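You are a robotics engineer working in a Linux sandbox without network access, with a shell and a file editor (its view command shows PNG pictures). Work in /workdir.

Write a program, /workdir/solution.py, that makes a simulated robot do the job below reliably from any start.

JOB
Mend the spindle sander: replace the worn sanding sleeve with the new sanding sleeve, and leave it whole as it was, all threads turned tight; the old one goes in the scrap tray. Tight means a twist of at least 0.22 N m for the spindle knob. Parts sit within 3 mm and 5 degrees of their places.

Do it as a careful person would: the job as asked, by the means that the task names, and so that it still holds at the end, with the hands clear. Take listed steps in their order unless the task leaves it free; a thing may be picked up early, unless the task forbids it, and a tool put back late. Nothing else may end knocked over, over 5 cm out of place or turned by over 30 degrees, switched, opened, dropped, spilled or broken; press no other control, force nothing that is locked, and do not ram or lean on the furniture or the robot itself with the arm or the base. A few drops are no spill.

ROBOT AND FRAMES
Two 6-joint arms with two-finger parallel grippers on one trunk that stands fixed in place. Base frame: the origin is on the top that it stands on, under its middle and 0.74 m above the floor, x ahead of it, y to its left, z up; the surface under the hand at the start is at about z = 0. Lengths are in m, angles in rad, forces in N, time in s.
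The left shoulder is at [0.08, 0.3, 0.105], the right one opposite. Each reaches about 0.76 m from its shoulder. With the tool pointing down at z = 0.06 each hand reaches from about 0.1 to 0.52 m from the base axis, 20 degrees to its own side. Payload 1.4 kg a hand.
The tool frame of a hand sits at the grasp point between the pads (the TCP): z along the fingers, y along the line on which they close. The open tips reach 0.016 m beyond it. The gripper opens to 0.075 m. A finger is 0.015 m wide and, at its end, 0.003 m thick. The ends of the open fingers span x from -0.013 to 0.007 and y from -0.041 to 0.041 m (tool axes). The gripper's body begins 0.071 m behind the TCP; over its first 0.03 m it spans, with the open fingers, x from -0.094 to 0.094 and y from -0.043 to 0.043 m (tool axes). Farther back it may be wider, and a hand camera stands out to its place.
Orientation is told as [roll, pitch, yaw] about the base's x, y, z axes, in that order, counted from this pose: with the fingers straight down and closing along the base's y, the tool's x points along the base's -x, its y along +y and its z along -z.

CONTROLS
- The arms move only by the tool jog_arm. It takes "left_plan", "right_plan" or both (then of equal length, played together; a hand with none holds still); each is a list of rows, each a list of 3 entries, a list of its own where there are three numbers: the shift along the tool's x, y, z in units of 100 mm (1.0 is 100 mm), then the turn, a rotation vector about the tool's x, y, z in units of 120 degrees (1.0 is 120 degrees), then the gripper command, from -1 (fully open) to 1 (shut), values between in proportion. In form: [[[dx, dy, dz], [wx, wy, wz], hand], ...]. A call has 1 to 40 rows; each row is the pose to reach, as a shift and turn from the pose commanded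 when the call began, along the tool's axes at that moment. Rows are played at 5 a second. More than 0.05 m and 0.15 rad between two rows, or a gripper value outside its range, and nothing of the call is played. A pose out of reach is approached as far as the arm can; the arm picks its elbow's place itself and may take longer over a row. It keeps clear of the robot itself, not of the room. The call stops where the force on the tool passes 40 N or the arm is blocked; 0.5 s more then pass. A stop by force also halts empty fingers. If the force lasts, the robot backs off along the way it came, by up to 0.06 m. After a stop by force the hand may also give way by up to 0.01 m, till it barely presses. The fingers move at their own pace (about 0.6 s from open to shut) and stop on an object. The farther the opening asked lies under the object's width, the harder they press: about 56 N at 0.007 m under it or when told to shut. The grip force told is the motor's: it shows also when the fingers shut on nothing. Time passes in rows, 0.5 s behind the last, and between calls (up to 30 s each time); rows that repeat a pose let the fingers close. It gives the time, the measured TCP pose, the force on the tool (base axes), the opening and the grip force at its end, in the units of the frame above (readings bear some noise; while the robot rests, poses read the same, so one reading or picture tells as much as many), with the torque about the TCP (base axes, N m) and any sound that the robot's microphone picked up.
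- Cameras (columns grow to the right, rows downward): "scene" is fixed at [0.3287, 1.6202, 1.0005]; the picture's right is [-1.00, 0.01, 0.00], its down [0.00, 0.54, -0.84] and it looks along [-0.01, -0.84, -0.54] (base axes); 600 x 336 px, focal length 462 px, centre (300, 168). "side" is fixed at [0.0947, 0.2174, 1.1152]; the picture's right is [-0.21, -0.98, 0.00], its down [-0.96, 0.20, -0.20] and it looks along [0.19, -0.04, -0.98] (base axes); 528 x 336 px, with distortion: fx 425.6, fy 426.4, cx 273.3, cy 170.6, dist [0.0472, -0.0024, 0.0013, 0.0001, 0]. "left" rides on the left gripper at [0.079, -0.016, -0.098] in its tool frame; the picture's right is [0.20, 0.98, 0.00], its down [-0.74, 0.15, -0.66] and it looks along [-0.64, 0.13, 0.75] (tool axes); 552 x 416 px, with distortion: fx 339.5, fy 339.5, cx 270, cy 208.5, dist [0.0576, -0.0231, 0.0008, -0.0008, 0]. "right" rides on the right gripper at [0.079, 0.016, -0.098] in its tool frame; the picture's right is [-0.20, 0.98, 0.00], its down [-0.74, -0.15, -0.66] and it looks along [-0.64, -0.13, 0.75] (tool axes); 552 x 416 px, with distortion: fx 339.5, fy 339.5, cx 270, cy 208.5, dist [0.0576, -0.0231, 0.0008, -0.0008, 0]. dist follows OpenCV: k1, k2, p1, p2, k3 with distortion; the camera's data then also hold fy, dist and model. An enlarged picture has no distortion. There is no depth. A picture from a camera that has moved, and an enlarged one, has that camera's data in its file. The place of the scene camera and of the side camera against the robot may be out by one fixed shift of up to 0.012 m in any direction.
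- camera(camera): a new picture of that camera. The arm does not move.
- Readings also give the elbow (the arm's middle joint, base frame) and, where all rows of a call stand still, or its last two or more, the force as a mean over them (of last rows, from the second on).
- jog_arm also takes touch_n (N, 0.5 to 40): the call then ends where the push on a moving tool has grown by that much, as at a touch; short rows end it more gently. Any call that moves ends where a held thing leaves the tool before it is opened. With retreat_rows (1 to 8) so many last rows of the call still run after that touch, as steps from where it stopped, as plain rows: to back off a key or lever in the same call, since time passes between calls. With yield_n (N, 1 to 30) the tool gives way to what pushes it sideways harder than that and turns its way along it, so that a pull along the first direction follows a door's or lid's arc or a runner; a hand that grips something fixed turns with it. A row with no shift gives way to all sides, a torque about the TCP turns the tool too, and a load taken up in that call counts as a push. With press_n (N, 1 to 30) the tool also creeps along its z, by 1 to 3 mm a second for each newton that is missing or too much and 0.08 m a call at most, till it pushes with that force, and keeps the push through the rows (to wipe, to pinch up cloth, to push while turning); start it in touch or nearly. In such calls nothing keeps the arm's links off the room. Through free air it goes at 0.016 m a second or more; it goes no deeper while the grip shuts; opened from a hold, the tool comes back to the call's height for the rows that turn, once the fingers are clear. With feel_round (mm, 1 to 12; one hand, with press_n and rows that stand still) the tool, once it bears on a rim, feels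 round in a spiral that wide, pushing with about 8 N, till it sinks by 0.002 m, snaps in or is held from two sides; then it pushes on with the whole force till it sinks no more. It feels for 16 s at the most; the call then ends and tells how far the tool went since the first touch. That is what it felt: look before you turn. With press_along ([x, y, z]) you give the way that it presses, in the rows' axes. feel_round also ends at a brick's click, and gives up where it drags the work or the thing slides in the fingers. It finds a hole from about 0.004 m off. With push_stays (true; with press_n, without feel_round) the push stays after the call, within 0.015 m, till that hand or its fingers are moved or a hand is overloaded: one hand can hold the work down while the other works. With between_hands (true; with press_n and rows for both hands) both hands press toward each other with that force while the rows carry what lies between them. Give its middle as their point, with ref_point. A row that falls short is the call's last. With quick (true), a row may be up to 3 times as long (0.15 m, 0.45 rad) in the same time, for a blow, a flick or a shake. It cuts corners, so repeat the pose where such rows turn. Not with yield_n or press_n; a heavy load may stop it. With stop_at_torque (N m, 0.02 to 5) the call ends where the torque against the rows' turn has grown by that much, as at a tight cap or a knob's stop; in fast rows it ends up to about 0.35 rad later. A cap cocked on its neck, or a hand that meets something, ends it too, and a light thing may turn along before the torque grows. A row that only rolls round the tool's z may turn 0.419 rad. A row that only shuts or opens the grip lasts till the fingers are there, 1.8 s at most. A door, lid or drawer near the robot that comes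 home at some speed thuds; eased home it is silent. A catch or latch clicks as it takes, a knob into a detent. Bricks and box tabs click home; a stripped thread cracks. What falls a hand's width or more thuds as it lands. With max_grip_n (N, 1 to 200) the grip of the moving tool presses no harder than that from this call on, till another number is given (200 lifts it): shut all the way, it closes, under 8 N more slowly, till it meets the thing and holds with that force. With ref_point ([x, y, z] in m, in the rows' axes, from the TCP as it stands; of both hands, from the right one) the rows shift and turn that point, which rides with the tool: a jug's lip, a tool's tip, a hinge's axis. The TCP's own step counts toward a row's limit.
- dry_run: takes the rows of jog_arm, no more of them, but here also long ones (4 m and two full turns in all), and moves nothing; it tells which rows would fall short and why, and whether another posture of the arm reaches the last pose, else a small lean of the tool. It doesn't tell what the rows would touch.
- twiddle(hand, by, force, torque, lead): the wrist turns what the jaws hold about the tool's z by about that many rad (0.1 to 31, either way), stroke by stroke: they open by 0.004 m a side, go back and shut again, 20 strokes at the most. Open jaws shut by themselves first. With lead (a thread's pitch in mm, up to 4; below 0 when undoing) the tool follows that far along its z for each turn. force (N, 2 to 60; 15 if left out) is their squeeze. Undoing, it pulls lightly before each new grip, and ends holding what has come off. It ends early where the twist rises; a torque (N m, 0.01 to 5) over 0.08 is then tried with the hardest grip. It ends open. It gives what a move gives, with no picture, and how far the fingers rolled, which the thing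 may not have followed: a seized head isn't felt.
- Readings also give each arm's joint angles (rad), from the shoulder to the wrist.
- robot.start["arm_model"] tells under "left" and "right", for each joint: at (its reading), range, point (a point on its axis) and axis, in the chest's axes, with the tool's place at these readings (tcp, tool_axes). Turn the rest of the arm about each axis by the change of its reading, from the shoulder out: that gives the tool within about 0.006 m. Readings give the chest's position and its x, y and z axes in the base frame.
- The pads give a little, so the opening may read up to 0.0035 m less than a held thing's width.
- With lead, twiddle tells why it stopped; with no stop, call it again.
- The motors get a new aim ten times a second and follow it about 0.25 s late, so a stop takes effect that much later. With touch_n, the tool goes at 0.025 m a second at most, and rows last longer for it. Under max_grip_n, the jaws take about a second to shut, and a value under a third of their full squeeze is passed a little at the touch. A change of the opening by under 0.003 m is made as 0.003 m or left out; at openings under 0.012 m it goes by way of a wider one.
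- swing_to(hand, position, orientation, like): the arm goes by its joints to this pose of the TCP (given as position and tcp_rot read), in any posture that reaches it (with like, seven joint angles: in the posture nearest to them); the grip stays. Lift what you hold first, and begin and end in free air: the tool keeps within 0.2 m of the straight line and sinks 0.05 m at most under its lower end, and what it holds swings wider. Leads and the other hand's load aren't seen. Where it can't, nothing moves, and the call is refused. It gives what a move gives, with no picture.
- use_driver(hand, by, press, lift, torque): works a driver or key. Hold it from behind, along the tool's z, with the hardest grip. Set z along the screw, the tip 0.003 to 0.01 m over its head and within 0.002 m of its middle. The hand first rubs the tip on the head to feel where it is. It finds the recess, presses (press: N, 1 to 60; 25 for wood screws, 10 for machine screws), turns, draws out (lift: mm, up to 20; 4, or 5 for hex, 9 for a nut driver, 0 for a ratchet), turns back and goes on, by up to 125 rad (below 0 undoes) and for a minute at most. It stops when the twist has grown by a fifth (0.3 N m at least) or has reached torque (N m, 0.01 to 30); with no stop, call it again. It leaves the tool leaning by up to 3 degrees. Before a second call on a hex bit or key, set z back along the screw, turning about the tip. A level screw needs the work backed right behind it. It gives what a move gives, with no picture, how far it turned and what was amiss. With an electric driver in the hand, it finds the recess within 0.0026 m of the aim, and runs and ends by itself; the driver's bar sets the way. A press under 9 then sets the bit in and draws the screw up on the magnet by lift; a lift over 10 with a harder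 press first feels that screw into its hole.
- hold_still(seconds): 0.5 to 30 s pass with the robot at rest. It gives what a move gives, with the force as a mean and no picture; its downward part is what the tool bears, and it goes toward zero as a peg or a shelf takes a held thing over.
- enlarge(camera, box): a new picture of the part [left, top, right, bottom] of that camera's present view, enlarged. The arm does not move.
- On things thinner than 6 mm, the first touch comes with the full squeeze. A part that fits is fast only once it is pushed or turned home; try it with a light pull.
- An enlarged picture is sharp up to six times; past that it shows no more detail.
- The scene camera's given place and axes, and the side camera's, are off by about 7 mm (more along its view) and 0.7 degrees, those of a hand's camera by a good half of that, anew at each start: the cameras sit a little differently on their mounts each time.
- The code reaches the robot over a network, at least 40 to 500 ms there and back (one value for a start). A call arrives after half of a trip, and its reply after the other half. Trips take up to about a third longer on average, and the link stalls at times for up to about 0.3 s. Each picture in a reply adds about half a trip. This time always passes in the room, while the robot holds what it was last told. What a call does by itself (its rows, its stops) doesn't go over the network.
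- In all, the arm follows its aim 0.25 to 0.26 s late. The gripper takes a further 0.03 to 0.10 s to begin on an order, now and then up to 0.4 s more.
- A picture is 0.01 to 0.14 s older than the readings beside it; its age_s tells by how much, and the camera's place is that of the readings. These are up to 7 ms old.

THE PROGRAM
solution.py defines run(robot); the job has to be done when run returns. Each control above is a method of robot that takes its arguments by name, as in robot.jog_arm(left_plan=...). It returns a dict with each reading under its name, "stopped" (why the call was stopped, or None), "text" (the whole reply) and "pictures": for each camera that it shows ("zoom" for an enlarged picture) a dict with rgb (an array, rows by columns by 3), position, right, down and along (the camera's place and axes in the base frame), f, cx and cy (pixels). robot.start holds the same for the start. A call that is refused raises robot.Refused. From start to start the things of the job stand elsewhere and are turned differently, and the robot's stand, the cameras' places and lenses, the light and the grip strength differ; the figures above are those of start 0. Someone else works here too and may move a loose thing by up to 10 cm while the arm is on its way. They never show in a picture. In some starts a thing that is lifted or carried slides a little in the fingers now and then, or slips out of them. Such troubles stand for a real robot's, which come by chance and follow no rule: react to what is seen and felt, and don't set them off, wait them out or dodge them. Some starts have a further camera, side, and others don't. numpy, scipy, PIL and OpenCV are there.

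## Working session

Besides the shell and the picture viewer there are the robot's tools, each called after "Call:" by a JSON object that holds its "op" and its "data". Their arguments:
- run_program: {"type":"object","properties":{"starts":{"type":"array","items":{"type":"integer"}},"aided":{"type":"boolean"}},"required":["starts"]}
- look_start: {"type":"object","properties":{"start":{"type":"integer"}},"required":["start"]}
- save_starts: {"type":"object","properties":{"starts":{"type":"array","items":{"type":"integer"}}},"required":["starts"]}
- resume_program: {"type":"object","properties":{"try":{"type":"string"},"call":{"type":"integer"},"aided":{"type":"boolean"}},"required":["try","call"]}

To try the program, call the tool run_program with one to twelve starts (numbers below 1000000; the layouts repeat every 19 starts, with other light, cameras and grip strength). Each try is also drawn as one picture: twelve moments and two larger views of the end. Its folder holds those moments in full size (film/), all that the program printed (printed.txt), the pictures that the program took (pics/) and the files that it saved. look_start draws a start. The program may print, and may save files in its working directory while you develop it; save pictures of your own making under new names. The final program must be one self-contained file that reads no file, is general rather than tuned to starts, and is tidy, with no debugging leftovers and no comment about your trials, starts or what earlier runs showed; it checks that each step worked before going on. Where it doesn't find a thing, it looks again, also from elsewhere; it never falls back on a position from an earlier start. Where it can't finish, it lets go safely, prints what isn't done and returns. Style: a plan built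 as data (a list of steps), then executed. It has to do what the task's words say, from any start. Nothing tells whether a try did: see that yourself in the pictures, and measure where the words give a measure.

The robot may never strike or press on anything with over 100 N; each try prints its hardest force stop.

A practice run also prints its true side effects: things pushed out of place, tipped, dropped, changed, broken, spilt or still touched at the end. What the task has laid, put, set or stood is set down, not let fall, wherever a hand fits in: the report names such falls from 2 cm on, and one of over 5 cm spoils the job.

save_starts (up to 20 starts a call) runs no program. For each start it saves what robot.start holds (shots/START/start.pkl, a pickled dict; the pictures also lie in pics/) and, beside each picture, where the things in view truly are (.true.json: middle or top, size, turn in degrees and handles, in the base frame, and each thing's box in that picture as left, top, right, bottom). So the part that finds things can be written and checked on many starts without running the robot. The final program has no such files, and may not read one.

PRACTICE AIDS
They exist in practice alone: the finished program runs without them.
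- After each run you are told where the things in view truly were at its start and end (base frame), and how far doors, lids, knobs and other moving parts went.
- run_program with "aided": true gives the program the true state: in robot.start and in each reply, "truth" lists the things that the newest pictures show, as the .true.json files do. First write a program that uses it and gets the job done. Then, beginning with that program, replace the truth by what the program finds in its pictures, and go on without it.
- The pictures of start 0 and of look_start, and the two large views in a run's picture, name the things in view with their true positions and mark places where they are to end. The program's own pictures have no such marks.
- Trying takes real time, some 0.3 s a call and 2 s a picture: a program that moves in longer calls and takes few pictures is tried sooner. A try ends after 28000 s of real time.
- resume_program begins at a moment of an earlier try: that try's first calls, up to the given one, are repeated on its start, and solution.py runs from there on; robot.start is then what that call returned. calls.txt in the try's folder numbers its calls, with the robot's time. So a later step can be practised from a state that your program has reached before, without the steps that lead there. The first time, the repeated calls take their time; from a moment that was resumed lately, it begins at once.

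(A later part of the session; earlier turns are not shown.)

```bash
cd /workdir; cat src/p1* src/p2*
```

```text
"""Mend the spindle sander: swap the worn sanding sleeve for the new one.

The fixed cameras give the rough layout. The sander's plate, seen by the hand cameras, is the
reference for all fine work, and it is also the place where parts are parked and handed over.
"""
import copy
from collections import namedtuple
from itertools import islice, product

import cv2
import numpy as np
from numpy import pi
from numpy.linalg import norm
from scipy.optimize import lsq_linear
from scipy.spatial.transform import Rotation

# ------------------------------------------------------------------------------ geometry

X, Y, Z = np.eye(3)
FLAT = X + Y
DOWN = np.diag([-1.0, 1.0, -1.0])


def turn(vector):
    return Rotation.from_rotvec(vector).as_matrix()


def turn_of(matrix):
    return Rotation.from_matrix(matrix).as_rotvec()


def squared_up(matrix):
    u, _, v = np.linalg.svd(matrix)
    return u @ v


def unit(vectors):
    return vectors / (norm(vectors, axis=-1, keepdims=True) + 1e-12)


def dot(a, b):
    return np.sum(a * b, axis=-1)


def wrap(angle, period=2 * pi):
    return (angle + period / 2) % period - period / 2


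def bearing(vector):
    return np.arctan2(vector[1], vector[0])


def heading(angle):
    return np.array([np.cos(angle), np.sin(angle), 0])


def apart(a, b):
    """Distance as seen from above."""
    return norm((a - b) * FLAT, axis=-1)


def tool_axes(yaw, tilt=0.0):
    """Fingers down, turned by yaw, with their tips swung forward by tilt."""
    return turn(yaw * Z) @ turn(-tilt * Y) @ DOWN


def grid(halves, step):
    """Points that fill a box round the origin."""
    spans = [np.arange(-(half // step), half // step + 1) * step for half in halves]
    return np.stack(np.meshgrid(*spans), -1).reshape(-1, 3)


class Pose:
    def __init__(self, p=(0, 0, 0), R=np.eye(3)):
        self.p, self.R = np.array(p, float), R

    def __matmul__(self, other):
        return Pose(self.place(other.p), self.R @ other.R)

    def __add__(self, shift):
        return Pose(self.p + shift, self.R)

    def inverse(self):
        return Pose(-self.p @ self.R, self.R.T)

    def place(self, points):
        return points @ self.R.T + self.p

    def turned(self, vector, pivot):
        R = turn(vector)
        return Pose(pivot + R @ (self.p - pivot), R @ self.R)

    def nudged(self, change, pivot=None):
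        return self.turned(change[3:], self.p if pivot is None else pivot) + change[:3]

    def change_to(self, other):
        return np.r_[other.p - self.p, turn_of(other.R @ self.R.T)]

    def angle_to(self, other):
        return norm(self.change_to(other)[3:])

    def at_height(self, z):
        return Pose(self.p * FLAT + z * Z, self.R)

    def upright(self):
        return Pose(self.p, turn(bearing(self.R[:, 0]) * Z))


def swept(pose, angle, step=pi / 12):
    """The pose turned about the z axis, in small steps up to that angle."""
    return [Pose(R=turn(yaw * Z)) @ pose for yaw in np.arange(0, angle - 0.01, step)]


def robust_fit(misses, x, spread, noise, outlier=1):
    """A few Gauss-Newton steps that keep x near its spread and ignore misses of many times the noise."""
    for _ in range(3):
        r = misses(x)
        J = np.stack([(misses(x + 1e-4 * step) - r) / 1e-4 for step in np.diag(spread)], 1)
        weight = 1 / (1 + (r / noise / outlier) ** 2) ** 2 / noise ** 2
        normal = J.T @ (J * weight[:, None]) + np.eye(len(x))
        x = x - spread * np.linalg.solve(normal, J.T @ (weight * r) + x / spread)
    return x


# ------------------------------------------------------------------------------ pictures

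# How an edge shows: weights of red, green and blue (inside less outside), and of any change.
RED = np.array([1, -1, 0, 0.0])
YELLOW = np.array([0.5, 0.5, -1, 0])
GREY = np.array([-1, 0, 1, 0.0])
GREEN = np.array([-1, 0.5, 0, 0])
LIGHT = np.array([1, 1, 1, 0]) / 3
ANY = np.array([0, 0, 0, 0.58])

Edges = namedtuple("Edges", "points along outward look")
Fit = namedtuple("Fit", "pose count share")


def joined(groups):
    return Edges(*map(np.concatenate, zip(*groups)))


def chosen(edges, which):
    return Edges(*(column[which] for column in edges))


def thinned(edges, count):
    return chosen(edges, slice(None, None, len(edges.points) // count + 1))


def best_fit(fits):
    return max(fits, key=lambda fit: fit.share, default=Fit(None, 0, 0))


def contrast(change, look):
    return dot(change, look[..., :3]) + look[..., 3] * norm(change, axis=-1)


def mean_seen(table):
    """The mean of each row's known values; a row with few of them counts for less."""
    return np.nansum(table, 1) / np.maximum(np.isfinite(table).sum(1), 0.6 * table.shape[1] + 1e-9)


class View:
    """A picture with its camera. Pixels that show nothing of use are NaN."""

    def __init__(self, picture):
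        self.image = picture["rgb"].astype(np.float32)
        axes = np.c_[picture["right"], picture["down"], picture["along"]]
        self.pose = Pose(picture["position"], squared_up(axes))
        self.focal = np.array([picture["f"], picture.get("fy", picture["f"])])
        self.centre = np.array([picture["cx"], picture["cy"]]) - 0.5
        self.distortion = np.array(picture.get("dist", np.zeros(5)), float)
        self.size = np.array(self.image.shape[1::-1])
        self.light = np.log(np.median(self.image[::4, ::4, 1]) + 8)
        self.maps = {}

    def seen_from(self, pose):
        view = copy.copy(self)
        view.pose = pose
        return view

    def pixels(self, points):
        d = (points - self.pose.p) @ self.pose.R
        x, y = (np.clip(d[..., i] / np.maximum(d[..., 2], 1e-3), -1.6, 1.6) for i in (0, 1))
        k1, k2, p1, p2, k3 = self.distortion
        r = np.minimum(x * x + y * y, 1.5)
        u = x * k + 2 * p1 * x * y + p2 * (r + 2 * x * x)
        v = y * k + 2 * p2 * x * y + p1 * (r + 2 * y * y)
        return np.stack([u, v], -1) * self.focal + self.centre

    def colours(self, pixels):
        """Interpolated colours at a table (rows, columns, 2) of pixels."""
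        return cv2.remap(self.image, pixels.astype(np.float32), None, cv2.INTER_LINEAR,
                         borderMode=cv2.BORDER_CONSTANT, borderValue=(np.nan,) * 3)

    def tones(self, points):
        """Logarithms of the colours at any number of points, which exposure only shifts."""
        pixels = self.pixels(points).reshape(-1, 2)
        table = np.resize(pixels, (len(pixels) // 1000 + 1, 1000, 2))
        colours = self.colours(table).reshape(-1, 3)[:len(pixels)]
        return np.log(colours + 8).reshape(points.shape)

    def blank(self, points):
        """Hides what lies within the hull of these points."""
        hull = cv2.convexHull(np.round(self.pixels(points)).astype(np.int32))
        cv2.fillConvexPoly(self.image, hull, (np.nan,) * 3)
        cv2.polylines(self.image, [hull], True, (np.nan,) * 3, 5)
        self.maps.clear()

    def eye(self, pose):
        """Where the camera is in a thing's frame."""
        return pose.inverse().place(self.pose.p)

    def pixel_size(self, point):
        return norm(point - self.pose.p) / self.focal[0]

    def ridges(self, slack):
        """For eight directions, how clearly a sharp edge runs that way within so many pixels, from 0 to 1."""
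        if not self.maps:
            dy, dx = np.nan_to_num(np.gradient(cv2.GaussianBlur(self.image, (5, 5), 1.0), axis=(0, 1)))
            slopes = [norm(dy * c - dx * s, axis=2) for c, s, _ in ring(1.0, 16)[:8].astype(np.float32)]
            grain = np.median(slopes[0][slopes[0] > 0])
            self.maps["sharp"] = [np.clip((slope - cv2.GaussianBlur(slope, (0, 0), 2.5)) / grain - 0.3, 0, 1)
                                  * np.clip(2 - 4 * slopes[i - 4] / (slope + 1e-6), 0, 1)
                                  for i, slope in enumerate(slopes)]
        if slack not in self.maps:
            disc = cv2.getStructuringElement(cv2.MORPH_ELLIPSE, (2 * slack + 1,) * 2)
            maps = [cv2.dilate(sharp, disc) + 0 * self.image[..., 0] for sharp in self.maps["sharp"]]
            self.maps[slack] = np.pad(maps, ((0, 0), (1, 1), (1, 1)), constant_values=np.nan)
        return self.maps[slack]

    def edge_scores(self, edges, pose, shifts, slack=1):
        """How well sharp edges of the picture follow a model's, for each of many shifts of the model."""
        points = pose.place(edges.points) + shifts[:, None]
        at = self.pixels(points)
        along = self.pixels(points + 1e-4 * edges.along @ pose.R.T) - at
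        column, row = np.clip(np.rint(at) + 1, 0, self.size + 1).astype(int).T
        return mean_seen(self.ridges(slack)[np.rint(bearing(along.T) * 8 / pi).astype(int) % 8, row, column].T)

    def colour_scores(self, edges, pose, shifts, band):
        """How well the colours on the two sides of an outline suit it, for each of many shifts."""
        inside, outside = (self.tones(pose.place(edges.points + side * edges.outward) + shifts[:, None])
                           for side in (-band, band))
        return mean_seen(np.clip(contrast(inside - outside, edges.look), -0.5, 1))

    def find_edges(self, pose, edges, reach):
        """Looks across each edge: where it is, its normal and whether it was found."""
        at = self.pixels(pose.place(edges.points))
        along = unit(self.pixels(pose.place(edges.points + 1e-4 * edges.along)) - at)
        normal = along[:, ::-1] * [-1, 1]
        outward = self.pixels(pose.place(edges.points + 1e-4 * edges.outward)) - at
        normal *= np.sign(dot(normal, outward))[:, None]
        offsets = np.arange(-reach - 2, reach + 2.01, 0.5)
        line = at[:, None] + offsets[:, None] * normal[:, None]
        profile = sum(self.colours(line + side * along[:, None]) for side in (-1, 0, 1)) / 3
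        step = contrast(profile[:, :-4] - profile[:, 4:], edges.look[:, None])
        offsets, rows = offsets[2:-2], np.arange(len(at))
        visible = np.isfinite(step[:, len(offsets) // 2])
        step = np.nan_to_num(step)
        best = np.argmax((step * np.exp(-0.5 * (offsets / reach) ** 2))[:, 1:-1], 1) + 1
        for _ in range(2):
            best += (step[rows, best + 1] > step[rows, best]) * 1 - (step[rows, best - 1] > step[rows, best])
            best = np.clip(best, 1, len(offsets) - 2)
        before, peak, after = (step[rows, best + i] for i in (-1, 0, 1))
        bend = np.minimum(before - 2 * peak + after, -1e-6)
        offset = offsets[best] + 0.25 * np.clip((before - after) / bend, -1, 1)
        found = visible & (peak > 4) & (peak >= before) & (peak >= after)
        return at + offset[:, None] * normal, normal, found

    def snap(self, model, pose, spread, reaches, pivot=None):
        """Moves a model, whose edges depend on the eye's place, onto the picture's edges."""
        change = np.zeros(6)
        for reach in reaches:
            now = pose.nudged(change, pivot)
            edges = model(self.eye(now))
            at, normal, found = self.find_edges(now, edges, reach)
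            at, normal, points = at[found], normal[found], edges.points[found]

            def misses(x):
                return dot(self.pixels(pose.nudged(x, pivot).place(points)) - at, normal)

            change = robust_fit(misses, change, np.array(spread), reach / 3)
        count, pose = int(np.sum(abs(misses(change)) < reaches[-1] / 3.5)), pose.nudged(change, pivot)
        return Fit(pose, count, self.edge_scores(edges, pose, np.zeros((1, 3)))[0])


# ------------------------------------------------------------------------------ shapes

def ring(radius, count, z=0.0):
    """Points round the z axis; the radius may be a function of the angle."""
    angle = np.arange(count) * 2 * pi / count
    radius = radius(angle) if callable(radius) else radius
    return np.c_[radius * np.cos(angle), radius * np.sin(angle), np.full(count, z)]


def oblong(half, count):
    """A rectangle with rounded corners."""
    return ring(lambda angle: norm([np.cos(angle) / half[0], np.sin(angle) / half[1]], 20, 0) ** -1, count)


def circle_edges(centre, radius, count, look):
    outward = ring(1.0, count)
    return Edges(centre + radius * outward, np.cross(Z, outward), outward, np.tile(look, (count, 1)))


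def line_edges(a, b, outward, count, look):
    a, b = np.array(a), np.array(b)
    points = np.linspace(a, b, count + 2)[1:-1]
    return Edges(points, *(np.tile(v, (count, 1)) for v in (unit(b - a), outward, look)))


class Solid:
    """Upright prisms, each (outline, bottom, top), as edge points between two faces."""

    def __init__(self, *prisms):
        rows = []
        for outline, bottom, top in prisms:
            ahead = unit(np.roll(outline, -1, 0) - outline)
            behind = np.roll(ahead, 1, 0)
            along, up = unit(ahead + behind), np.tile(Z, (len(outline), 1))
            side = np.cross(along, Z)
            rows += [(outline + top * Z, along, side, up), (outline + bottom * Z, along, side, -up)]
            levels = int(np.clip((top - bottom) / np.median(norm(np.diff(outline, axis=0), axis=1)), 1, 12))
            for z in bottom + (np.arange(levels) + 0.5) / levels * (top - bottom):
                rows.append((outline + z * Z, up, np.cross(ahead, Z), np.cross(behind, Z)))
        self.prisms = prisms
        self.points, self.along, *self.faces = map(np.concatenate, zip(*rows))
        self.outward = unit(sum(self.faces))

    def contains(self, points):
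        inside = np.zeros(points.shape[:-1], bool)
        angle = np.arctan2(points[..., 1], points[..., 0])
        for outline, bottom, top in self.prisms:
            radius = np.interp(angle, bearing(outline.T), norm(outline, axis=1), period=2 * pi)
            inside |= (apart(points, 0) < radius) & (bottom < points[..., 2]) & (points[..., 2] < top)
        return inside

    def outline(self, eye, look):
        """The edges that stand against the background."""
        edges = Edges(self.points, self.along, self.outward, np.tile(look, (len(self.points), 1)))
        first, second = (dot(face, eye - self.points) > 0 for face in self.faces)
        edges = chosen(edges, first != second)
        sight = unit(eye - edges.points)
        across = unit(np.cross(edges.along, sight))
        across *= np.sign(dot(across, edges.outward))[:, None]
        steps = np.linspace(-0.04, 0.04, 41)[:, None, None]
        covered = self.contains(edges.points + 0.0006 * across + steps * sight).any(0)
        return chosen(edges._replace(outward=across), ~covered)
```

```bash
cd /workdir; cat src/p3*
```

```text
# ------------------------------------------------------------------------------ things

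PLATE_TOP, PLATE_HALF = 0.014, (0.0659, 0.1359)
DRUM_TOP, ROD_TOP = 0.059, 0.073
TRAY_FLOOR, TRAY_RIM, TRAY_HALF = 0.004, 0.04, (0.0825, 0.0675)
PITCH = 0.00125


def plate_edges(eye):
    """The red ring, green label, screws and rim of the sander's plate, round the spindle's foot."""
    top = PLATE_TOP * Z
    label = np.array([[-0.038, 0.05, 0], [-0.012, 0.05, 0], [-0.012, 0.12, 0], [-0.038, 0.12, 0]]) + top
    groups = [circle_edges(top, 0.042, 72, RED)]
    groups += [line_edges(label[i], label[(i + 1) % 4], outward, count, GREEN)
               for i, (outward, count) in enumerate([(-Y, 6), (X, 14), (Y, 6), (-X, 14)])]
    groups += [circle_edges(top + [x, y, 0], 0.0048, 12, LIGHT)
               for x, y in product((-0.0541, 0.0541), (-0.1243, 0.1243))]
    for outward, along in ((X, Y), (-X, Y), (Y, X), (-Y, X)):
        out, length = (abs(axis[:2] @ PLATE_HALF) for axis in (outward, along))
        rims = [(out, PLATE_TOP), (out + 0.0041, 0.0064), (out + 0.0041, 0.001)]
        out, z = max(rims, key=lambda rim: (rim[0] - eye @ outward) / (eye[2] - rim[1]))
        middle = out * outward + z * Z
        groups.append(line_edges(middle - length * along, middle + length * along, outward,
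                                 round(length * 300), GREY))
    return joined(groups)


class Thing:
    """Something to find. Its frame lies in the middle of its foot, z up its axis.

    Its look tells how it stands out. Its tint bounds the logarithms of red over green, of blue over
    green, and of green over the picture's usual green; pure is the share of its face that must keep to them.
    """
    step = 0.004            # of the search grid
    enough = 0.5            # the share of its edges that must show
    pose = None             # where it was last seen

    def __init__(self, name, look, tint, pure):
        self.name, self.look, self.tint, self.pure = name, look, tint, pure
        self.body = self.solid(48)

    def edges(self, eye):
        return self.body.outline(eye, self.look + 0.4 * ANY)

    def rests(self):
        """The ways it can lie on a level top, with its middle over the origin, each in all its turns."""
        return [[Pose()]]

    def tinted(self, view, fit):
        """The fit, or none of it where the colours are wrong. With a perfect outline, any brightness will do."""
        edges = self.body.outline(view.eye(fit.pose), self.look)
        inside = [edges.points - depth * edges.outward for depth in (0.001, 0.003, 0.006)]
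        tones = view.tones(fit.pose.place(np.concatenate(inside)))
        red, green, blue = tones[np.isfinite(tones[:, 0])].T
        tints, (low, high) = np.c_[red - green, blue - green, green - view.light], np.transpose(self.tint)
        right = np.all(((low < tints) & (tints < high))[:, :2 if fit.share > 0.9 else 3], axis=1)
        return fit if right.sum() > self.pure * max(len(right), 30) else fit._replace(share=0)

    def fit(self, view, pose, spread):
        """Fits it to the picture; the spread tells how far each of its six freedoms may be out."""
        pixels = max(spread[:3]) / view.pixel_size(pose.p)
        reaches = [reach for reach in (20, 13, 8, 5) if reach < 2 * pixels] + [3, 3]
        return view.snap(self.edges, pose, spread, reaches)

    def refine(self, view, pose):
        """Slides and turns it on its support till it fits. What lies aslant is freer, so its fit counts less."""
        rise, lean, weight = (0.002, 0.01, 1) if abs(pose.R[2, 2]) > 0.99 else (0.004, 0.13, 0.9)
        fit = self.tinted(view, self.fit(view, pose, [self.step, self.step, rise, lean, lean, 0.15]))
        return fit._replace(share=weight * fit.share)

    def scores(self, view, rest, places, step):
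        """How much each of some places close together looks as if it lay there."""
        middle = rest + places.mean(0)
        eye, pixel = view.eye(middle), view.pixel_size(middle.p)
        return (view.edge_scores(thinned(self.edges(eye), 48), rest, places, round(0.6 * step / pixel))
                + view.colour_scores(thinned(self.body.outline(eye, self.look), 20), rest, places, 0.6 * step) / 2)

    def candidates(self, view, rests, places, step):
        """Its likeliest poses, the best first."""
        patches = np.rint(3 * unit(places - view.pose.p)) @ [1, 10, 100]
        scores = np.zeros((len(rests), len(places)))
        for (row, rest), patch in product(enumerate(rests), set(patches)):
            scores[row, patches == patch] = self.scores(view, rest, places[patches == patch], step)
        while np.any(scores > 0):
            row, column = np.unravel_index(np.argmax(scores), scores.shape)
            yield rests[row] + places[column]
            near = apart(places, places[column]) < 3 * step
            scores[:, near] -= 0.03
            scores[row, near] = -1

    def search(self, view, middle, half, level):
        """The best fit anywhere in a square; level gives the height of the support at a place, or NaN."""
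        step = max(self.step, 2.5 * view.pixel_size(middle))
        places = middle * FLAT + grid((half + step / 2, half + step / 2, 0), step)
        places[:, 2] = level(places)
        places = places[np.all(abs(view.pixels(places) - view.size / 2) < view.size * 0.6, axis=1)]
        fits = [self.refine(view, pose) for i, rests in enumerate(self.rests())
                for pose in islice(self.candidates(view, rests, places, step), 4 if i else 8)]
        return best_fit(fit for fit in fits if np.isfinite(level(fit.pose.p[None])))


class Sander(Thing):
    """Sought by the red ring on its plate."""
    radius, enough = 0.042, 0.45

    def solid(self, count):
        return Solid((ring(self.radius, count), PLATE_TOP - 0.001, PLATE_TOP))

    def edges(self, eye):
        return plate_edges(eye)

    def scores(self, view, rest, places, step):
        return view.colour_scores(circle_edges(PLATE_TOP * Z, self.radius, 24, RED), rest, places, 0.6 * step)

    def refine(self, view, pose):
        plate = Solid((oblong(PLATE_HALF, 48), 0, PLATE_TOP))
        best = max((rest + pose.p for rest in swept(Pose(), pi, 0.05)), key=lambda pose: view.colour_scores(
            plate.outline(view.eye(pose), GREY), pose, np.zeros((1, 3)), 0.008)[0])
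        return best_fit(self.tinted(view, self.fit(view, best @ end, [0.02, 0.02, 0.01, 0.06, 0.06, 0.1]))
                        for end in swept(Pose(), 2 * pi, pi))


class Tray(Thing):
    radius, step, enough = 0.1, 0.012, 0.4

    def solid(self, count):
        return Solid((oblong(TRAY_HALF, 2 * count), 0, TRAY_RIM))

    def rests(self):
        return [swept(Pose(), pi)]


class Part(Thing):
    """A part of the spindle. Its foot meets the spindle at the height mouth and goes down to seat.

    Each of its holds is a height over its foot, a tilt of the tool, how far beyond the TCP it is gripped
    and perhaps a roll of the tool. Its tilts are those at which it may come to lie.
    """
    grips_round = 24        # how many ways round its axis it offers the same grip
    reversible = True       # whether its two ends are alike
    steepest = pi           # the greatest tilt of the tool with which it is put on the spindle
    leeway = 0.0            # how far the fingertips may reach below it when it is set down
    upset = False           # whether it may have tipped over
    fallen = False          # whether it came to its place by slipping out of the fingers

    def fit(self, view, pose, spread):
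        """Tries all turns and shifts within the spread first, as shadows would lead a fit from afar astray."""
        shifts, rated = grid(spread[:3], 0.00099), []
        for change in grid(spread[3:], 0.12):
            start = pose.turned(change, self.middle(pose))
            scores = view.edge_scores(self.edges(view.eye(start)), start, shifts)
            start += shifts[np.argmax(scores - 0.04 * norm(shifts / spread[:3], axis=1))]
            fit = view.snap(self.edges, start, np.minimum(spread, np.repeat([0.002, 0.06], 3)), (4, 3, 3))
            rated.append((fit.share + fit.count / 200 - 0.1 * norm(change[:2] / spread[3:5]), fit))
        return max(rated, key=lambda pair: pair[0])[1]

    def lying(self):
        """How it can lie other than upright."""
        poses = [Pose(R=turn(tilt * Y)) for tilt in self.tilts]
        return [pose + -(self.middle(pose) * FLAT + self.span(pose)[0] * Z) for pose in poses]

    def rests(self):
        standing = swept(Pose(), 2 * pi / self.grips_round)
        return [standing] + [swept(rest, 2 * pi) for rest in self.lying() if self.upset]

    def alike(self, pose):
        """Its other frames, which leave it just where it is."""
        ends = [pose] + [pose @ Pose(self.height * Z, DOWN)] * self.reversible
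        return [end @ Pose(R=turn(2 * pi * i / self.grips_round * Z)) for end in ends for i in range(self.grips_round)]

    def middle(self, pose):
        return pose.place(self.height / 2 * Z)

    def span(self, pose):
        """The heights of its lowest and highest points."""
        heights = pose.place(self.body.points)[:, 2]
        return heights.min(), heights.max()

    def grip(self, height, tilt, bite, roll=0):
        """The tool's pose, in the part's frame, when it grips the part."""
        axes = tool_axes(0, tilt) @ turn(roll * Z)
        return Pose(height * Z - bite * axes[:, 2], axes)


class Sleeve(Part):
    radius, bore, height = 0.022, 0.0193, 0.0506
    mouth, seat = DRUM_TOP, 0.008
    width, force, enough = 0.0416, 15, 0.6
    holds = [*product((0.034, 0.052), (0, 0.2, 0.4, -0.3, 0.6, -0.5), [0]), (0.036, 0.9, 0), (0.036, -0.75, 0),
             (height / 2, pi / 2, 0)]
    tilts = [pi / 2]

    def solid(self, count):
        return Solid((ring(self.radius, count), 0, self.height))

    def edges(self, eye):
        end = self.height * Z * (eye[2] > self.height / 2)
        rim = circle_edges(end, self.radius, 48, LIGHT)
        rim = chosen(rim, dot(rim.outward, eye - rim.points) > 0)
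        opening = [rim, circle_edges(end, self.bore, 48, -LIGHT)] * (not 0 < eye[2] < self.height)
        return joined([self.body.outline(eye, ANY)] + opening)


class Washer(Part):
    radius, bore, height = 0.0234, 0.0044, 0.0042
    mouth, seat = ROD_TOP, DRUM_TOP
    width, force, enough = 0.045, 35, 0.57
    holds = [(0, 0, 0.006), *product([0], (0, 0.2, -0.2, 0.4), [0.013]),
             *product([0.002], (-0.4, -0.7, 0.7, -1.0), [0.013]), (0.002, pi / 2, 0.006, pi)]
    tilts, steepest, leeway = [0.25, 0.55, 0.85, 1.15, 1.42], 0.6, 0.009

    def solid(self, count):
        return Solid((ring(self.radius, max(count, 20)), 0, self.height))

    def edges(self, eye):
        face = self.height * Z * (eye[2] > 0)
        rim = circle_edges(face, self.radius, 48, ANY)
        rim = chosen(rim, dot(rim.outward, eye - rim.points) > 0)
        return joined([self.body.outline(eye, ANY), rim, circle_edges(face, self.bore, 20, ANY)])

    def scores(self, view, rest, places, step):
        """Not where it would be seen edge on, as it then looks like any straight line."""
        return super().scores(view, rest, places, step) * (abs(unit(view.pose.p - places) @ rest.R[:, 2]) > 0.35)

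    def fit(self, view, pose, spread):
        """A fit that rests on few edges counts less, as a sleeve's rim is nearly of its size."""
        fit = super().fit(view, pose, spread)
        return fit._replace(share=fit.share * min(fit.count / 45, 1))

    def tinted(self, view, fit):
        """On its edge it mirrors what is round it, so that a good outline has to do."""
        return fit if abs(fit.pose.R[2, 2]) < 0.6 and fit.share > 0.77 else super().tinted(view, fit)

    def refine(self, view, pose):
        fit = super().refine(view, pose)
        return fit if abs(unit(view.eye(fit.pose))[2]) > 0.3 else fit._replace(share=0)


class Knob(Part):
    radius, hub, neck, height = 0.02, 0.009, 0.0164, 0.0265
    mouth, seat, tight = ROD_TOP, 0.07, 0.063
    width, force, enough = 0.031, 45, 0.5
    holds = [*product([0.022], (0, 0.2, 0.4, -0.3), [0]),
             *product([0.0215], (0.8, -0.8, 0.7, -0.7, -pi / 2, pi / 2, pi - 0.8, 0.8 - pi, pi), [0.007]),
             *product([height / 2], [pi / 2], [0.004], (pi / 2, -pi / 2))]
    tilts, steepest = [pi / 2, 1.12, pi], 0.17
    grips_round, reversible = 4, False

    def solid(self, count):
        star = ring(lambda angle: 0.0165 - 0.0032 * np.cos(4 * angle), max(count, 16))
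        return Solid((star, self.neck, self.height), (ring(self.hub, count * 2 // 3), 0, self.neck))
```

```bash
cd /workdir; cat src/p4*
```

```text
# ------------------------------------------------------------------------------ arms

OPEN = 0.075
TIPS_CLEAR, LOAD_CLEAR = 0.104, 0.086       # heights for travelling over the spindle
CONTACT = 0.0045                            # a hand that stays this far above its aim bears on something

# The outline of an open finger, and the corners of the palm and of the hand camera, in the tool frame.
FINGER = np.array([[-94, 64, -57], [-48.23, 39.6, -34.19], [-16.41, 37.47, 0.91], [-3.84, 37.45, 14.83],
                   [6.32, 37.47, 14.87], [7.12, 40.04, 15.31], [7.16, 44.91, -12.22], [7.16, 63.65, -56.97]]) / 1000
PALM = np.array(list(product((-0.04, 0.004), (-0.09, 0, 0.09), [-0.06])))
CAMERA = np.array(list(product((0.07, 0.1), (-0.03, 0.03), (-0.088, -0.11))))


class Trouble(Exception):
    """Something went otherwise than planned."""


def fingers(opening):
    finger = FINGER + (opening - OPEN) / 2 * Y
    return finger, finger * [1, -1, 1]


def finger_edges(eye):
    return joined([line_edges(a, b, side * unit(np.cross(b - a, a - eye)), count, -LIGHT)
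                   for side, corners in zip((1, -1), fingers(OPEN))
                   for a, b, count in zip(corners[1:], corners[2:], (10, 10, 5, 2, 12, 10))])


def hand_points(opening):
    """Points on the hand camera and round the inner and outer faces of the fingers."""
    inner = np.linspace(FINGER[:-1], FINGER[1:], 4).reshape(-1, 3)
    outer = inner * (X + Z) + np.interp(inner[:, 2:], FINGER[:4:-1, 2], FINGER[:4:-1, 1]) * Y
    finger = np.r_[inner, outer] + (opening - OPEN) / 2 * Y
    return np.r_[CAMERA, finger, finger * [1, -1, 1]]


def lifted(pose, part=None, hold=None):
    """The tool's pose, raised till the hand, and a part that it holds so, pass over everything."""
    lowest = pose.place(hand_points(OPEN))[:, 2].min()
    if part is None:
        return pose + max(TIPS_CLEAR - lowest, 0) * Z
    return pose + max(LOAD_CLEAR - min(lowest, part.span(pose @ hold)[0]), 0) * Z


def drawn_back(pose):
    """The tool's pose, so far back along the fingers that the hand camera sees what they would grip."""
    return pose @ Pose(-min(0.07, (lifted(pose).p - pose.p)[2]) * Z)


class Arm:
    """One arm, commanded in true poses: what the readings miss is learnt from the hand camera."""
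    JOINTS = [0, 1, 3, 4, 5, 6]
    # The errors are six joint offsets, a shift of the foot and the sag of four joints.
    USUAL = np.r_[np.zeros(9), 0.035, 0, 0.07, 0.04]
    SPREAD = np.r_[0.05, np.full(5, 0.035), 0.02, 0.02, 0.01, 0.04, 0.03, 0.06, 0.04]

    def __init__(self, robot, name):
        self.robot, self.name = robot, name
        model, chest = robot.start["arm_model"][name], np.array(robot.start["chest position"])
        self.zero, self.limits, points, axes = (np.array(model[key])[self.JOINTS]
                                                for key in ("at", "range", "point", "axis"))
        self.points, self.axes = points + chest, unit(axes)
        self.tool = Pose(model["tcp"] + chest, squared_up(np.transpose(model["tool_axes"])))
        self.errors, self.trim, self.sightings = np.zeros(13), np.zeros(6), []
        self.grip, self.load = -1.0, None
        self.hold = self.first_hold = Pose()        # the load's pose in the tool frame, now and as it was taken
        self.note(robot.start)
        self.aim = self.joints
        view = View(robot.start["pictures"][name])
        seen = view.snap(finger_edges, self.read(self.joints), [0.004] * 3 + [0.005] * 3,
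                         (30, 20, 12, 6, 3), view.pose.p)
        self.mount = seen.pose.inverse() @ view.pose

    # Kinematics

    def chain(self, joints):
        """The tool's pose as the robot reckons it, with the joints' axes and a point on each."""
        link, axes, points = Pose(), [], []
        for axis, point, R in zip(self.axes, self.points, turn(self.axes * (joints - self.zero)[:, None])):
            axes.append(link.R @ axis)
            points.append(link.place(point))
            link = link @ Pose(point - R @ point, R)
        return link @ self.tool, np.array(axes), np.array(points)

    def read(self, joints):
        return self.chain(joints)[0]

    def modelled(self, joints, errors):
        tool, axes, points = self.chain(joints)
        errors = errors + self.USUAL
        levers = dot(axes, np.cross(Z, tool.place(-0.12 * Z) - points))
        return self.read(joints + errors[:6] + levers * np.r_[0, errors[9:], 0]) + errors[6:9]

    def true(self, joints):
        return self.modelled(joints, self.errors).nudged(self.trim)

    def solve(self, pose, joints, forward=None, margin=0.04):
        """From a guess, the joint angles that come nearest to a pose, above all to its position."""
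        low, high = self.limits.T + [[margin], [-margin]]
        joints, weights = np.clip(joints, low, high), np.repeat([1, 0.03], 3)
        for _ in range(15):
            tool, axes, points = self.chain(joints)
            J = np.c_[np.cross(axes, tool.p - points), axes] * weights
            miss = (forward or self.true)(joints).change_to(pose) * weights
            step = lsq_linear(J.T, miss, np.clip([low - joints, high - joints], -0.4, 0.4), "bvls").x
            joints = joints + step
            if norm(step) < 2e-4:
                break
        return joints

    def posture(self, pose):
        swing, roll = bearing(pose.p - self.foot) * self.axes[0, 2], self.roll(pose) * self.axes[-1, 2]
        return self.solve(pose, np.array([swing, 0.3, 1.6, 1.2, pi / 2, roll]))

    def meets(self, joints, pose, lean=0.15):
        miss = self.true(joints).change_to(pose)
        return norm(miss[:3]) < 0.003 and norm(miss[3:]) < lean

    def reaches(self, *poses):
        """Whether it can go through these poses, the last one exactly, with room to spare round its own body."""
        stops = [self.aim]
        for pose in poses:
            stops.append(self.posture(pose))
            if not self.meets(stops[-1], pose, 0.01 if pose is poses[-1] else 0.06):
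                return False
        stops += [np.clip(stops[-1] + [0, 0, 0.02, -0.02, 0, roll], *self.limits.T * 0.98) for roll in (-0.14, 0.14)]
        path = np.concatenate([np.linspace(a, b, 7)[1:] for a, b in zip(stops, stops[1:])])
        return "fall short" not in self.robot.dry_run(**self.rows(path))["text"]

    def roll(self, pose):
        """How far the hand is turned from facing away from the arm's foot."""
        return wrap(bearing(np.cross(pose.R[:, 1], Z)) - bearing(pose.p - self.foot))

    def facing(self, point, roll=0.0, tilt=0.0):
        return Pose(point, tool_axes(bearing(point - self.foot) + roll, tilt))

    @property
    def foot(self):
        return (self.points[0] + self.errors[6:9]) * FLAT

    @property
    def pose(self):
        return self.true(self.joints)

    @property
    def aimed(self):
        return self.true(self.aim)

    # Sensing

    def note(self, reply):
        angles, position, rotation, self.opening = (
            reply[f"{self.name}_{key}"] for key in ("joint angles", "position", "tcp_rot", "gripper_width"))
        pose = Pose(position, Rotation.from_euler("xyz", rotation).as_matrix() @ DOWN)
        self.joints = self.solve(pose, np.array(angles)[self.JOINTS], self.read, -0.1)

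    def view(self):
        view = View(self.robot.camera(camera=self.name)["pictures"][self.name]).seen_from(self.pose @ self.mount)
        for outline in (*fingers(self.opening), PALM):
            view.blank(self.pose.place(outline))
        return view

    def twist(self):
        """The torque about the upright that the hand bears at rest."""
        return self.robot.hold_still(seconds=0.5)[f"{self.name}_torque"][2]

    def learn(self, pose):
        """Takes in where the tool has been seen to be."""
        def misses(errors):
            return np.concatenate([self.modelled(joints, errors).change_to(seen) / np.repeat([0.002, 0.008], 3)
                                   for joints, seen in self.sightings])

        if all(norm(self.joints - joints) > 0.15 for joints, _ in self.sightings):
            self.sightings.append((self.joints, pose))
            self.errors = robust_fit(misses, self.errors, self.SPREAD, 1, 30 if len(self.sightings) < 4 else 3)
        self.trim = self.modelled(self.joints, self.errors).change_to(pose)

    # Moving

    def rows(self, path):
        steps = (self.read(self.aim).inverse() @ self.read(joints) for joints in path)
        return {f"{self.name}_plan": [[list(step.p * 10), list(turn_of(step.R) / (2 * pi / 3)), self.grip]
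                                      for step in steps]}

    def play(self, path, **options):
        """Goes through these joint angles; tells whether a limit among the options ended that."""
        for first in range(0, len(path), 40):
            part = path[first:first + 40]
            reply = self.robot.jog_arm(**self.rows(part), **options)
            self.note(reply)
            stop, short = reply["stopped"], "out of reach" in reply["text"]
            self.aim = self.joints if stop or short else part[-1]
            if self.load and (self.opening < self.load.width / 3 or "left the tool" in str(stop)):
                self.load.pose, self.load.fallen = (self.pose @ self.hold).at_height(0), True
                name, self.load, self.hold = self.load.name, None, Pose()
                raise Trouble(f"the {name} slipped out of the fingers")
            if short or stop and "stop_at_torque" not in options:
                raise Trouble(stop or f"the {self.name} arm falls short")
            if stop:
                return True
        return False

    def follow(self, poses, **options):
        path = [self.aim]
        for pose in poses:
            path.append(self.solve(pose, path[-1]))
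            if not self.meets(path[-1], pose):
                raise Trouble(f"the {self.name} arm does not reach")
        return self.play(path[1:], **options)

    def move(self, pose, step=0.02):
        """In a straight line."""
        start = self.aimed
        change = start.change_to(pose)
        count = int(max(norm(change[:3]) / step, norm(change[3:]) / 0.13)) + 1
        self.follow([start.nudged(change * (i + 1) / count) for i in range(count)])

    def spin(self, angle, centre, rise=0.0, **options):
        """About the upright through a centre."""
        start, count = self.aimed, int(abs(angle) / 0.13) + 1
        return self.follow([start.turned(share * angle * Z, centre) + share * rise * Z
                            for share in np.arange(1, count + 1) / count], **options)

    def aloft(self, pose):
        return lifted(pose, self.load, self.hold)

    def rise(self):
        top = self.aloft(self.aimed)
        if top.p[2] > self.aimed.p[2] + 0.004:
            self.move(top, 0.012)

    def travel(self, pose):
        """Rises and goes by the joints to hover over a pose."""
        self.rise()
        start, end = self.aim, self.posture(self.aloft(pose))
        poses = [self.true(joints) for joints in np.linspace(start, end, 11)]
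        changes = np.array([a.change_to(b) for a, b in zip(poses, poses[1:])])
        count = int(10 * max(norm(changes[:, :3], axis=1).max() / 0.025, norm(changes[:, 3:], axis=1).max() / 0.12))
        path = np.linspace(start, end, count + 2)[1:]
        self.play([self.solve(self.aloft(self.true(joints)), joints) for joints in path])

    def miss(self, pose):
        """How far the held part's foot, or else the TCP, is from where it would be in that pose."""
        return (pose @ self.hold).p - (self.pose @ self.hold).p

    def settle(self, pose, tolerance=0.0006):
        """Goes to a pose nearby and makes up for the joints' softness and friction."""
        self.move(pose)
        for _ in range(5):
            if norm(self.miss(pose)) < tolerance:
                break
            self.move(self.aimed + 0.8 * self.miss(pose))

    def lower(self, pose, step=0.008):
        """Goes down to a pose or till something bears the hand; gives the height still left."""
        slack = (self.pose.p - self.aimed.p)[2].clip(0, 0.001)
        for _ in range(40):
            miss = self.miss(pose)
            if miss[2] > -0.0008 or (self.pose.p - self.aimed.p)[2] - slack > CONTACT:
                break
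            self.move(self.aimed + np.maximum(miss, [-1, -1, -step]) * [0.6, 0.6, 1], 0.004)
        return -self.miss(pose)[2]

    def ease(self, press=0.001):
        """Bears only lightly on what is under it."""
        self.move(self.aimed.at_height(self.pose.p[2] - press))

    def open(self, opening=OPEN):
        self.load, self.hold, self.grip = None, Pose(), 1 - 2 * min(opening, OPEN) / OPEN
        if abs(self.opening - opening) > 0.003:
            self.play([self.aim] * 3)

    def close_on(self, part):
        self.grip = 1.0
        self.play([self.aim] * 3, max_grip_n=part.force)
        if abs(self.opening - part.width) > 0.004:
            self.open(self.opening + 0.02)
            raise Trouble(f"the fingers missed the {part.name}")
        hold = self.pose.inverse() @ part.pose
        self.load = part
        self.hold = self.first_hold = hold + -part.middle(hold) * Y
```

```bash
cd /workdir; sed -n 1,270p src/p5*
```

```text
# ------------------------------------------------------------------------------ the job

LOOK_HEIGHT = 0.145
HANDY = 0.28                # at this distance from its foot an arm can lean its hand most freely
GAP = 0.026                 # by which the open fingers are wider than a part
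SNUG, TIGHT = 0.4, 0.65     # N m; the second is well over what is asked for, as the wrist's friction is in it
SPOTS = np.array(list(product((-0.033, 0.033), (-0.1, 0.1), [PLATE_TOP])))      # for parts, on the plate
TRIES = np.r_[np.zeros((2, 3)), ring(0.0012, 4), ring(0.0022, 6)]               # to find a hole


class Job:
    def __init__(self, robot):
        self.robot = robot
        self.arms = [Arm(robot, name) for name in ("left", "right")]
        self.sander = Sander("sander", RED, ((0.3, 3), (-0.5, 0.2), (-4, 4)), 0.25)
        self.tray = Tray("scrap tray", YELLOW, ((-0.05, 0.45), (-3, -0.5), (-4, 4)), 0.15)
        self.new = Sleeve("new sleeve", RED, ((0.33, 3), (-0.8, 0.1), (-4, 4)), 0.3)
        self.worn = Sleeve("worn sleeve", -LIGHT, ((-0.08, 0.33), (-0.5, 0.12), (-4, -0.2)), 0.6)
        self.washer = Washer("washer", GREY, ((-0.13, 0.16), (-0.22, 0.15), (-1.1, 4)), 0.6)
        self.knob = Knob("knob", -LIGHT, ((-0.18, 0.22), (-0.35, 0.18), (-4, -0.5)), 0.7)
        self.parts = [self.new, self.worn, self.washer, self.knob]
        self.roll = 0.0     # of the wrist, for taking and laying things

    # What is where

    @property
    def spindle(self):
        return self.sander.pose.p

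    @property
    def worker(self):
        return self.arms_from(self.spindle)[0]

    def arms_from(self, place):
        return sorted(self.arms, key=lambda arm: apart(arm.foot, place))

    def on_spindle(self, place):
        return self.sander.pose is not None and apart(place, self.spindle) < 0.01

    def within(self, thing, half, places):
        if thing.pose is None:
            return np.zeros(len(places), bool)
        return np.all(abs(thing.pose.inverse().place(places)[:, :2]) < half, axis=1)

    def in_tray(self, part):
        return self.within(self.tray, TRAY_HALF, part.middle(part.pose)[None])[0]

    def level(self, places):
        """The height of what would bear a part at these places."""
        return np.select([self.within(self.sander, PLATE_HALF, places), self.within(self.tray, TRAY_HALF, places)],
                         [PLATE_TOP, TRAY_FLOOR])

    def heights(self, places, around):
        """How high things stand at these places, apart from those at the point gripped."""
        rim = (self.within(self.tray, np.add(TRAY_HALF, 0.005), places)
               & ~self.within(self.tray, np.add(TRAY_HALF, -0.009), places))
        plate = self.within(self.sander, np.add(PLATE_HALF, 0.005), places)
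        heights = np.select([rim, plate], [TRAY_RIM, PLATE_TOP], self.level(places))
        posts = [(self.spindle, 0.019, DRUM_TOP), (self.spindle, 0.004, ROD_TOP)]
        posts += [(part.middle(part.pose), part.radius, part.span(part.pose)[1]) for part in self.parts if part.pose]
        for middle, radius, top in posts:
            if apart(middle, around) > 0.01:
                heights = np.maximum(heights, (top + 0.006) * (apart(places, middle) < radius + 0.006))
        return heights

    def free_spots(self, part, arm):
        """Spots on the plate that no other part is on, the handiest for that arm first."""
        others = [other.middle(other.pose) for other in self.parts if other is not part and other.pose]
        spots = [spot for spot in self.sander.pose.place(SPOTS) if all(apart(spot, at) > 0.055 for at in others)]
        return [Pose(spot) for spot in sorted(spots, key=lambda spot: abs(apart(spot, arm.foot) - HANDY))]

    def tray_spots(self):
        spots = np.array([(0, 0, 0), *product((-0.035, 0.035), (-0.02, 0.02), [0])])
        return [Pose(spot).at_height(TRAY_FLOOR) for spot in self.tray.pose.place(spots)]

    # Looking

    def look(self, arm):
        """A picture from the hand; where it shows the plate, that corrects the arm's pose."""
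        view = arm.view()
        if arm.sightings:
            close = len(arm.sightings) > 2
            spread = [0.002] * 3 + [0.007] * 3 if close else [0.008] * 3 + [0.03] * 3
            fit = view.snap(plate_edges, self.sander.pose, spread, (13, 9, 6, 4, 3)[close:], arm.pose.p)
            if fit.count >= 80:
                arm.learn(self.sander.pose @ fit.pose.inverse() @ arm.pose)
        return view.seen_from(arm.pose @ arm.mount)

    def sight_gap(self, eye, places):
        """How near to the spindle's axis the lines of sight to these places pass."""
        shares = [np.maximum(z - places[..., 2:], 0) / (eye - places)[..., 2:] for z in (0, 0.035, DRUM_TOP, ROD_TOP)]
        return apart(places + np.array(shares) * (eye - places), self.spindle).min(0)

    def search(self, thing, view, middle, half):
        def level(places):
            """Leaves out places under the arms or beyond their reach, and those that the spindle hides."""
            heights = self.level(places)
            hidden = self.sight_gap(view.pose.p, places + heights[:, None] * Z) < 0.015
            reach = np.min([apart(places, arm.foot) for arm in self.arms], axis=0)
            return np.where(hidden | (reach < 0.075) | (reach > 0.6), np.nan, heights)

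        for other in self.parts:
            if other is not thing and other.pose and not self.on_spindle(other.pose.p):
                view.blank(other.pose.place(other.body.points))
        return thing.search(view, middle, half, level if thing in self.parts else lambda places: 0)

    def fit_on_spindle(self, part, view):
        low = min(part.seat, Knob.tight)
        spread = [0.001, 0.001, (part.mouth - low) / 2 + 0.002, 0.005, 0.005, 3.4 / part.grips_round]
        return part.tinted(view, part.fit(view, Pose(self.spindle + (low + part.mouth) / 2 * Z), spread))

    def sees(self, thing, view, place, half=0.16):
        """Whether the thing shows near a place. If so, its pose is noted."""
        fits = []
        if thing.pose and apart(thing.pose.p, place) < 0.02:
            fits.append(thing.refine(view, thing.pose))
        if thing in self.parts and apart(place, self.spindle) < half:
            fits.append(self.fit_on_spindle(thing, view))
        if best_fit(fits).share < 0.7 and (half > 0.01 or not self.on_spindle(place)):
            fits.append(self.search(thing, view, place, half))
        fit = best_fit(fits)
        if fit.share >= thing.enough:
            thing.pose = fit.pose
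        return fit.share >= thing.enough

    def viewpoints(self, arm, place, radius):
        """Ever new poses from which the hand camera sees a thing this big ahead of the fingers, the best first."""
        def cost(pose):
            x, y, z = (pose @ arm.mount).inverse().place(place)
            return norm([x / 2, y + 0.42 * z - 0.8 * radius]) / max(z, 0.01) + z

        toward, taken = bearing(place - arm.foot), [arm.pose]
        poses = [arm.facing(arm.foot + distance * heading(toward + aside) + LOOK_HEIGHT * Z, roll, tilt)
                 for distance, aside, roll, tilt in product((0.15, 0.2, 0.25, 0.3), (0, 0.35, -0.35),
                                                            (0, 0.7, -0.7, 1.4, -1.4), (0, 0.25, 0.5))]
        for pose in sorted(poses, key=cost)[:60]:
            new = all(pose.angle_to(old) > 0.5 or apart(pose.p, old.p) > 0.1 for old in taken)
            if new and pose.p[0] > 0.1 and arm.reaches(pose):
                taken.append(pose)
                yield pose

    def hints(self, thing):
        """Who is to look where, how often: where it was, where the fixed cameras see it, and then all over."""
        if thing.pose:
            yield from zip(self.arms_from(thing.pose.p), [thing.pose.p] * 2, (5, 2))
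        self.park()
        views = [View(self.robot.camera(camera=name)["pictures"][name])
                 for name in self.robot.start["pictures"] if name not in ("left", "right")]
        for fit in sorted((self.search(thing, view, 0.3 * X, 0.7) for view in views), key=lambda fit: -fit.share):
            if fit.share > 0.2:
                yield self.arms_from(fit.pose.p)[0], fit.pose.p, 2
        for arm in self.arms:
            inward = -np.sign(arm.foot[1])
            for angle, distance in ((0.9, 0.3), (1, 0.14), (0.3, 0.36), (0, 0.16), (-0.4, 0.3), (-1, 0.2)):
                yield arm, arm.foot + distance * heading(inward * angle), 1

    def sights(self, arm, thing, place, half, looks):
        """Whether that hand sees the thing round a place in one of so many looks."""
        self.park(but=arm)
        for pose in islice(self.viewpoints(arm, place, thing.radius), looks):
            arm.travel(pose)
            if self.sees(thing, self.look(arm), place, half):
                return True
        return False

    def locate(self, thing):
        """Finds a thing with a hand camera, and makes sure of it from another side."""
        for arm, place, looks in self.hints(thing):
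            if self.sights(arm, thing, place, 0.16, looks) and self.sights(arm, thing, thing.pose.p, 0.05, 3):
                return
        raise Trouble(f"the {thing.name} is nowhere to be seen")

    def meet_plate(self, arm):
        """A hand's first sight of the plate. That of the nearer hand fixes the frame for all the rest."""
        fit = self.search(self.sander, arm.view(), self.spindle, 0.12)
        if fit.count >= 80 and fit.share >= self.sander.enough:
            if not any(other.sightings for other in self.arms):
                self.sander.pose = fit.pose.upright().at_height(0)
            seen = min((fit.pose @ end for end in swept(Pose(), 2 * pi, pi)), key=self.sander.pose.angle_to)
            arm.learn(self.sander.pose @ seen.inverse() @ arm.pose)

    def calibrate(self):
        """Lets each hand look at the plate from several sides."""
        for arm in self.arms_from(self.spindle):
            away = unit(self.spindle - arm.foot)
            distance = min(apart(self.spindle, arm.foot) - 0.02, 0.32)
            for back, roll, tilt in ((0.04, 0, 0), (0, -0.6, 0), (0.05, 0, 0.3), (0, 0.6, 0)):
                self.go(arm, arm.facing(arm.foot + (distance - back) * away + LOOK_HEIGHT * Z, roll, tilt))
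                (self.look if arm.sightings else self.meet_plate)(arm)
            if len(arm.sightings) < 3:
                raise Trouble(f"the {arm.name} hand does not see the plate well enough")
        for part, z in ((self.worn, Sleeve.seat), (self.washer, Washer.seat), (self.knob, Knob.tight)):
            part.pose = self.sander.pose.at_height(z)

    # Handling

    def park(self, but=None):
        for arm in self.arms:
            pose = arm.facing(arm.foot + 0.18 * heading(0.4 * np.sign(arm.foot[1])) + 0.155 * Z)
            if arm is not but and norm(arm.pose.p - pose.p) > 0.03:
                arm.travel(pose)

    def go(self, arm, pose):
        self.park(but=arm)
        arm.travel(pose)

    def handiest(self, arm, part, poses, grip, roll, leeway=0.0):
        """Of the part's poses at which the arm can see it, grip it so and lift it, the one nearest that roll."""
        for pose in sorted(poses, key=lambda pose: abs(arm.roll(pose @ grip) - roll)):
            tool, middle = pose @ grip, part.middle(pose)
            if tool.R[2, 2] > -0.5 or abs(tool.R[2, 1]) > 0.13 or abs(arm.roll(tool)) > 2.2:
                continue
            back = drawn_back(tool)
            if not self.on_spindle(middle) and self.sight_gap((back @ arm.mount).p, middle) < 0.015:
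                continue
            hand = np.concatenate([at.place(hand_points(part.width + GAP)) for at in (tool, back)])
            sunk = max(self.level(middle[None])[0] - part.span(pose)[0], 0)
            if np.any(hand[:, 2] + sunk + leeway < self.heights(hand, middle) - 0.005):
                continue
            if arm.reaches(lifted(back), back, lifted(tool, part, grip.inverse()), tool):
                return pose
        return None

    def target(self, arm, part, places, grip):
        """The pose to give a part at the first of these places that the arm can bring it to."""
        for place in places:
            if self.on_spindle(place.p) and -grip.R[2, 2] < np.cos(part.steepest):
                continue
            roll = self.roll
            if part is self.knob and self.on_spindle(place.p):
                roll = pi / 2       # leaves a half turn for the thread
            elif abs(place.R[2, 2]) < 0.5:
                roll = pi * (grip.R[2, 0] < 0)      # its top toward the arm, which can then stand it up
            elif place.R[2, 2] < 0:
                roll = 0.33         # lets the arm take it from the side and lay it over
            poses = [place.turned(yaw * Z, part.middle(place)) for yaw in np.arange(24) * pi / 12]
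            pose = self.handiest(arm, part, poses, grip, roll, part.leeway)
            if pose:
                return pose
        return None

    def destination(self, arm, places):
        """The same for the part in the hand, which has to go somewhere."""
        pose = self.target(arm, arm.load, places, arm.hold.inverse())
        if pose is None:
            raise Trouble(f"the {arm.name} arm finds no place for the {arm.load.name}")
        return pose

    def plan(self, part, arms, places):
        """An arm, the part's frame and the grip in it to take it by, and its pose at one of the places."""
        for arm in sorted(arms, key=lambda arm: max(apart(arm.foot, pose.p) for pose in [part.pose] + places[:1])):
            self.park(but=arm)
            for hold in part.holds:
                grip = part.grip(*hold)
                start = self.handiest(arm, part, part.alike(part.pose), grip, self.roll)
                end = start and self.target(arm, part, places, grip)
                if end:
                    return arm, start, grip, end
        return None

    def confirm(self, arm, part, pose, near):
        """The part's frame nearest to a pose, as the hand sees it now."""
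        if self.sees(part, self.look(arm), part.middle(pose), near):
            part.pose = min(part.alike(part.pose), key=pose.angle_to)
            if part.pose.angle_to(pose) < 0.5:
                return part.pose
        raise Trouble(f"the {part.name} is not where it should be")

    def pick(self, arm, part, start, grip):
        back = drawn_back(start @ grip)
```

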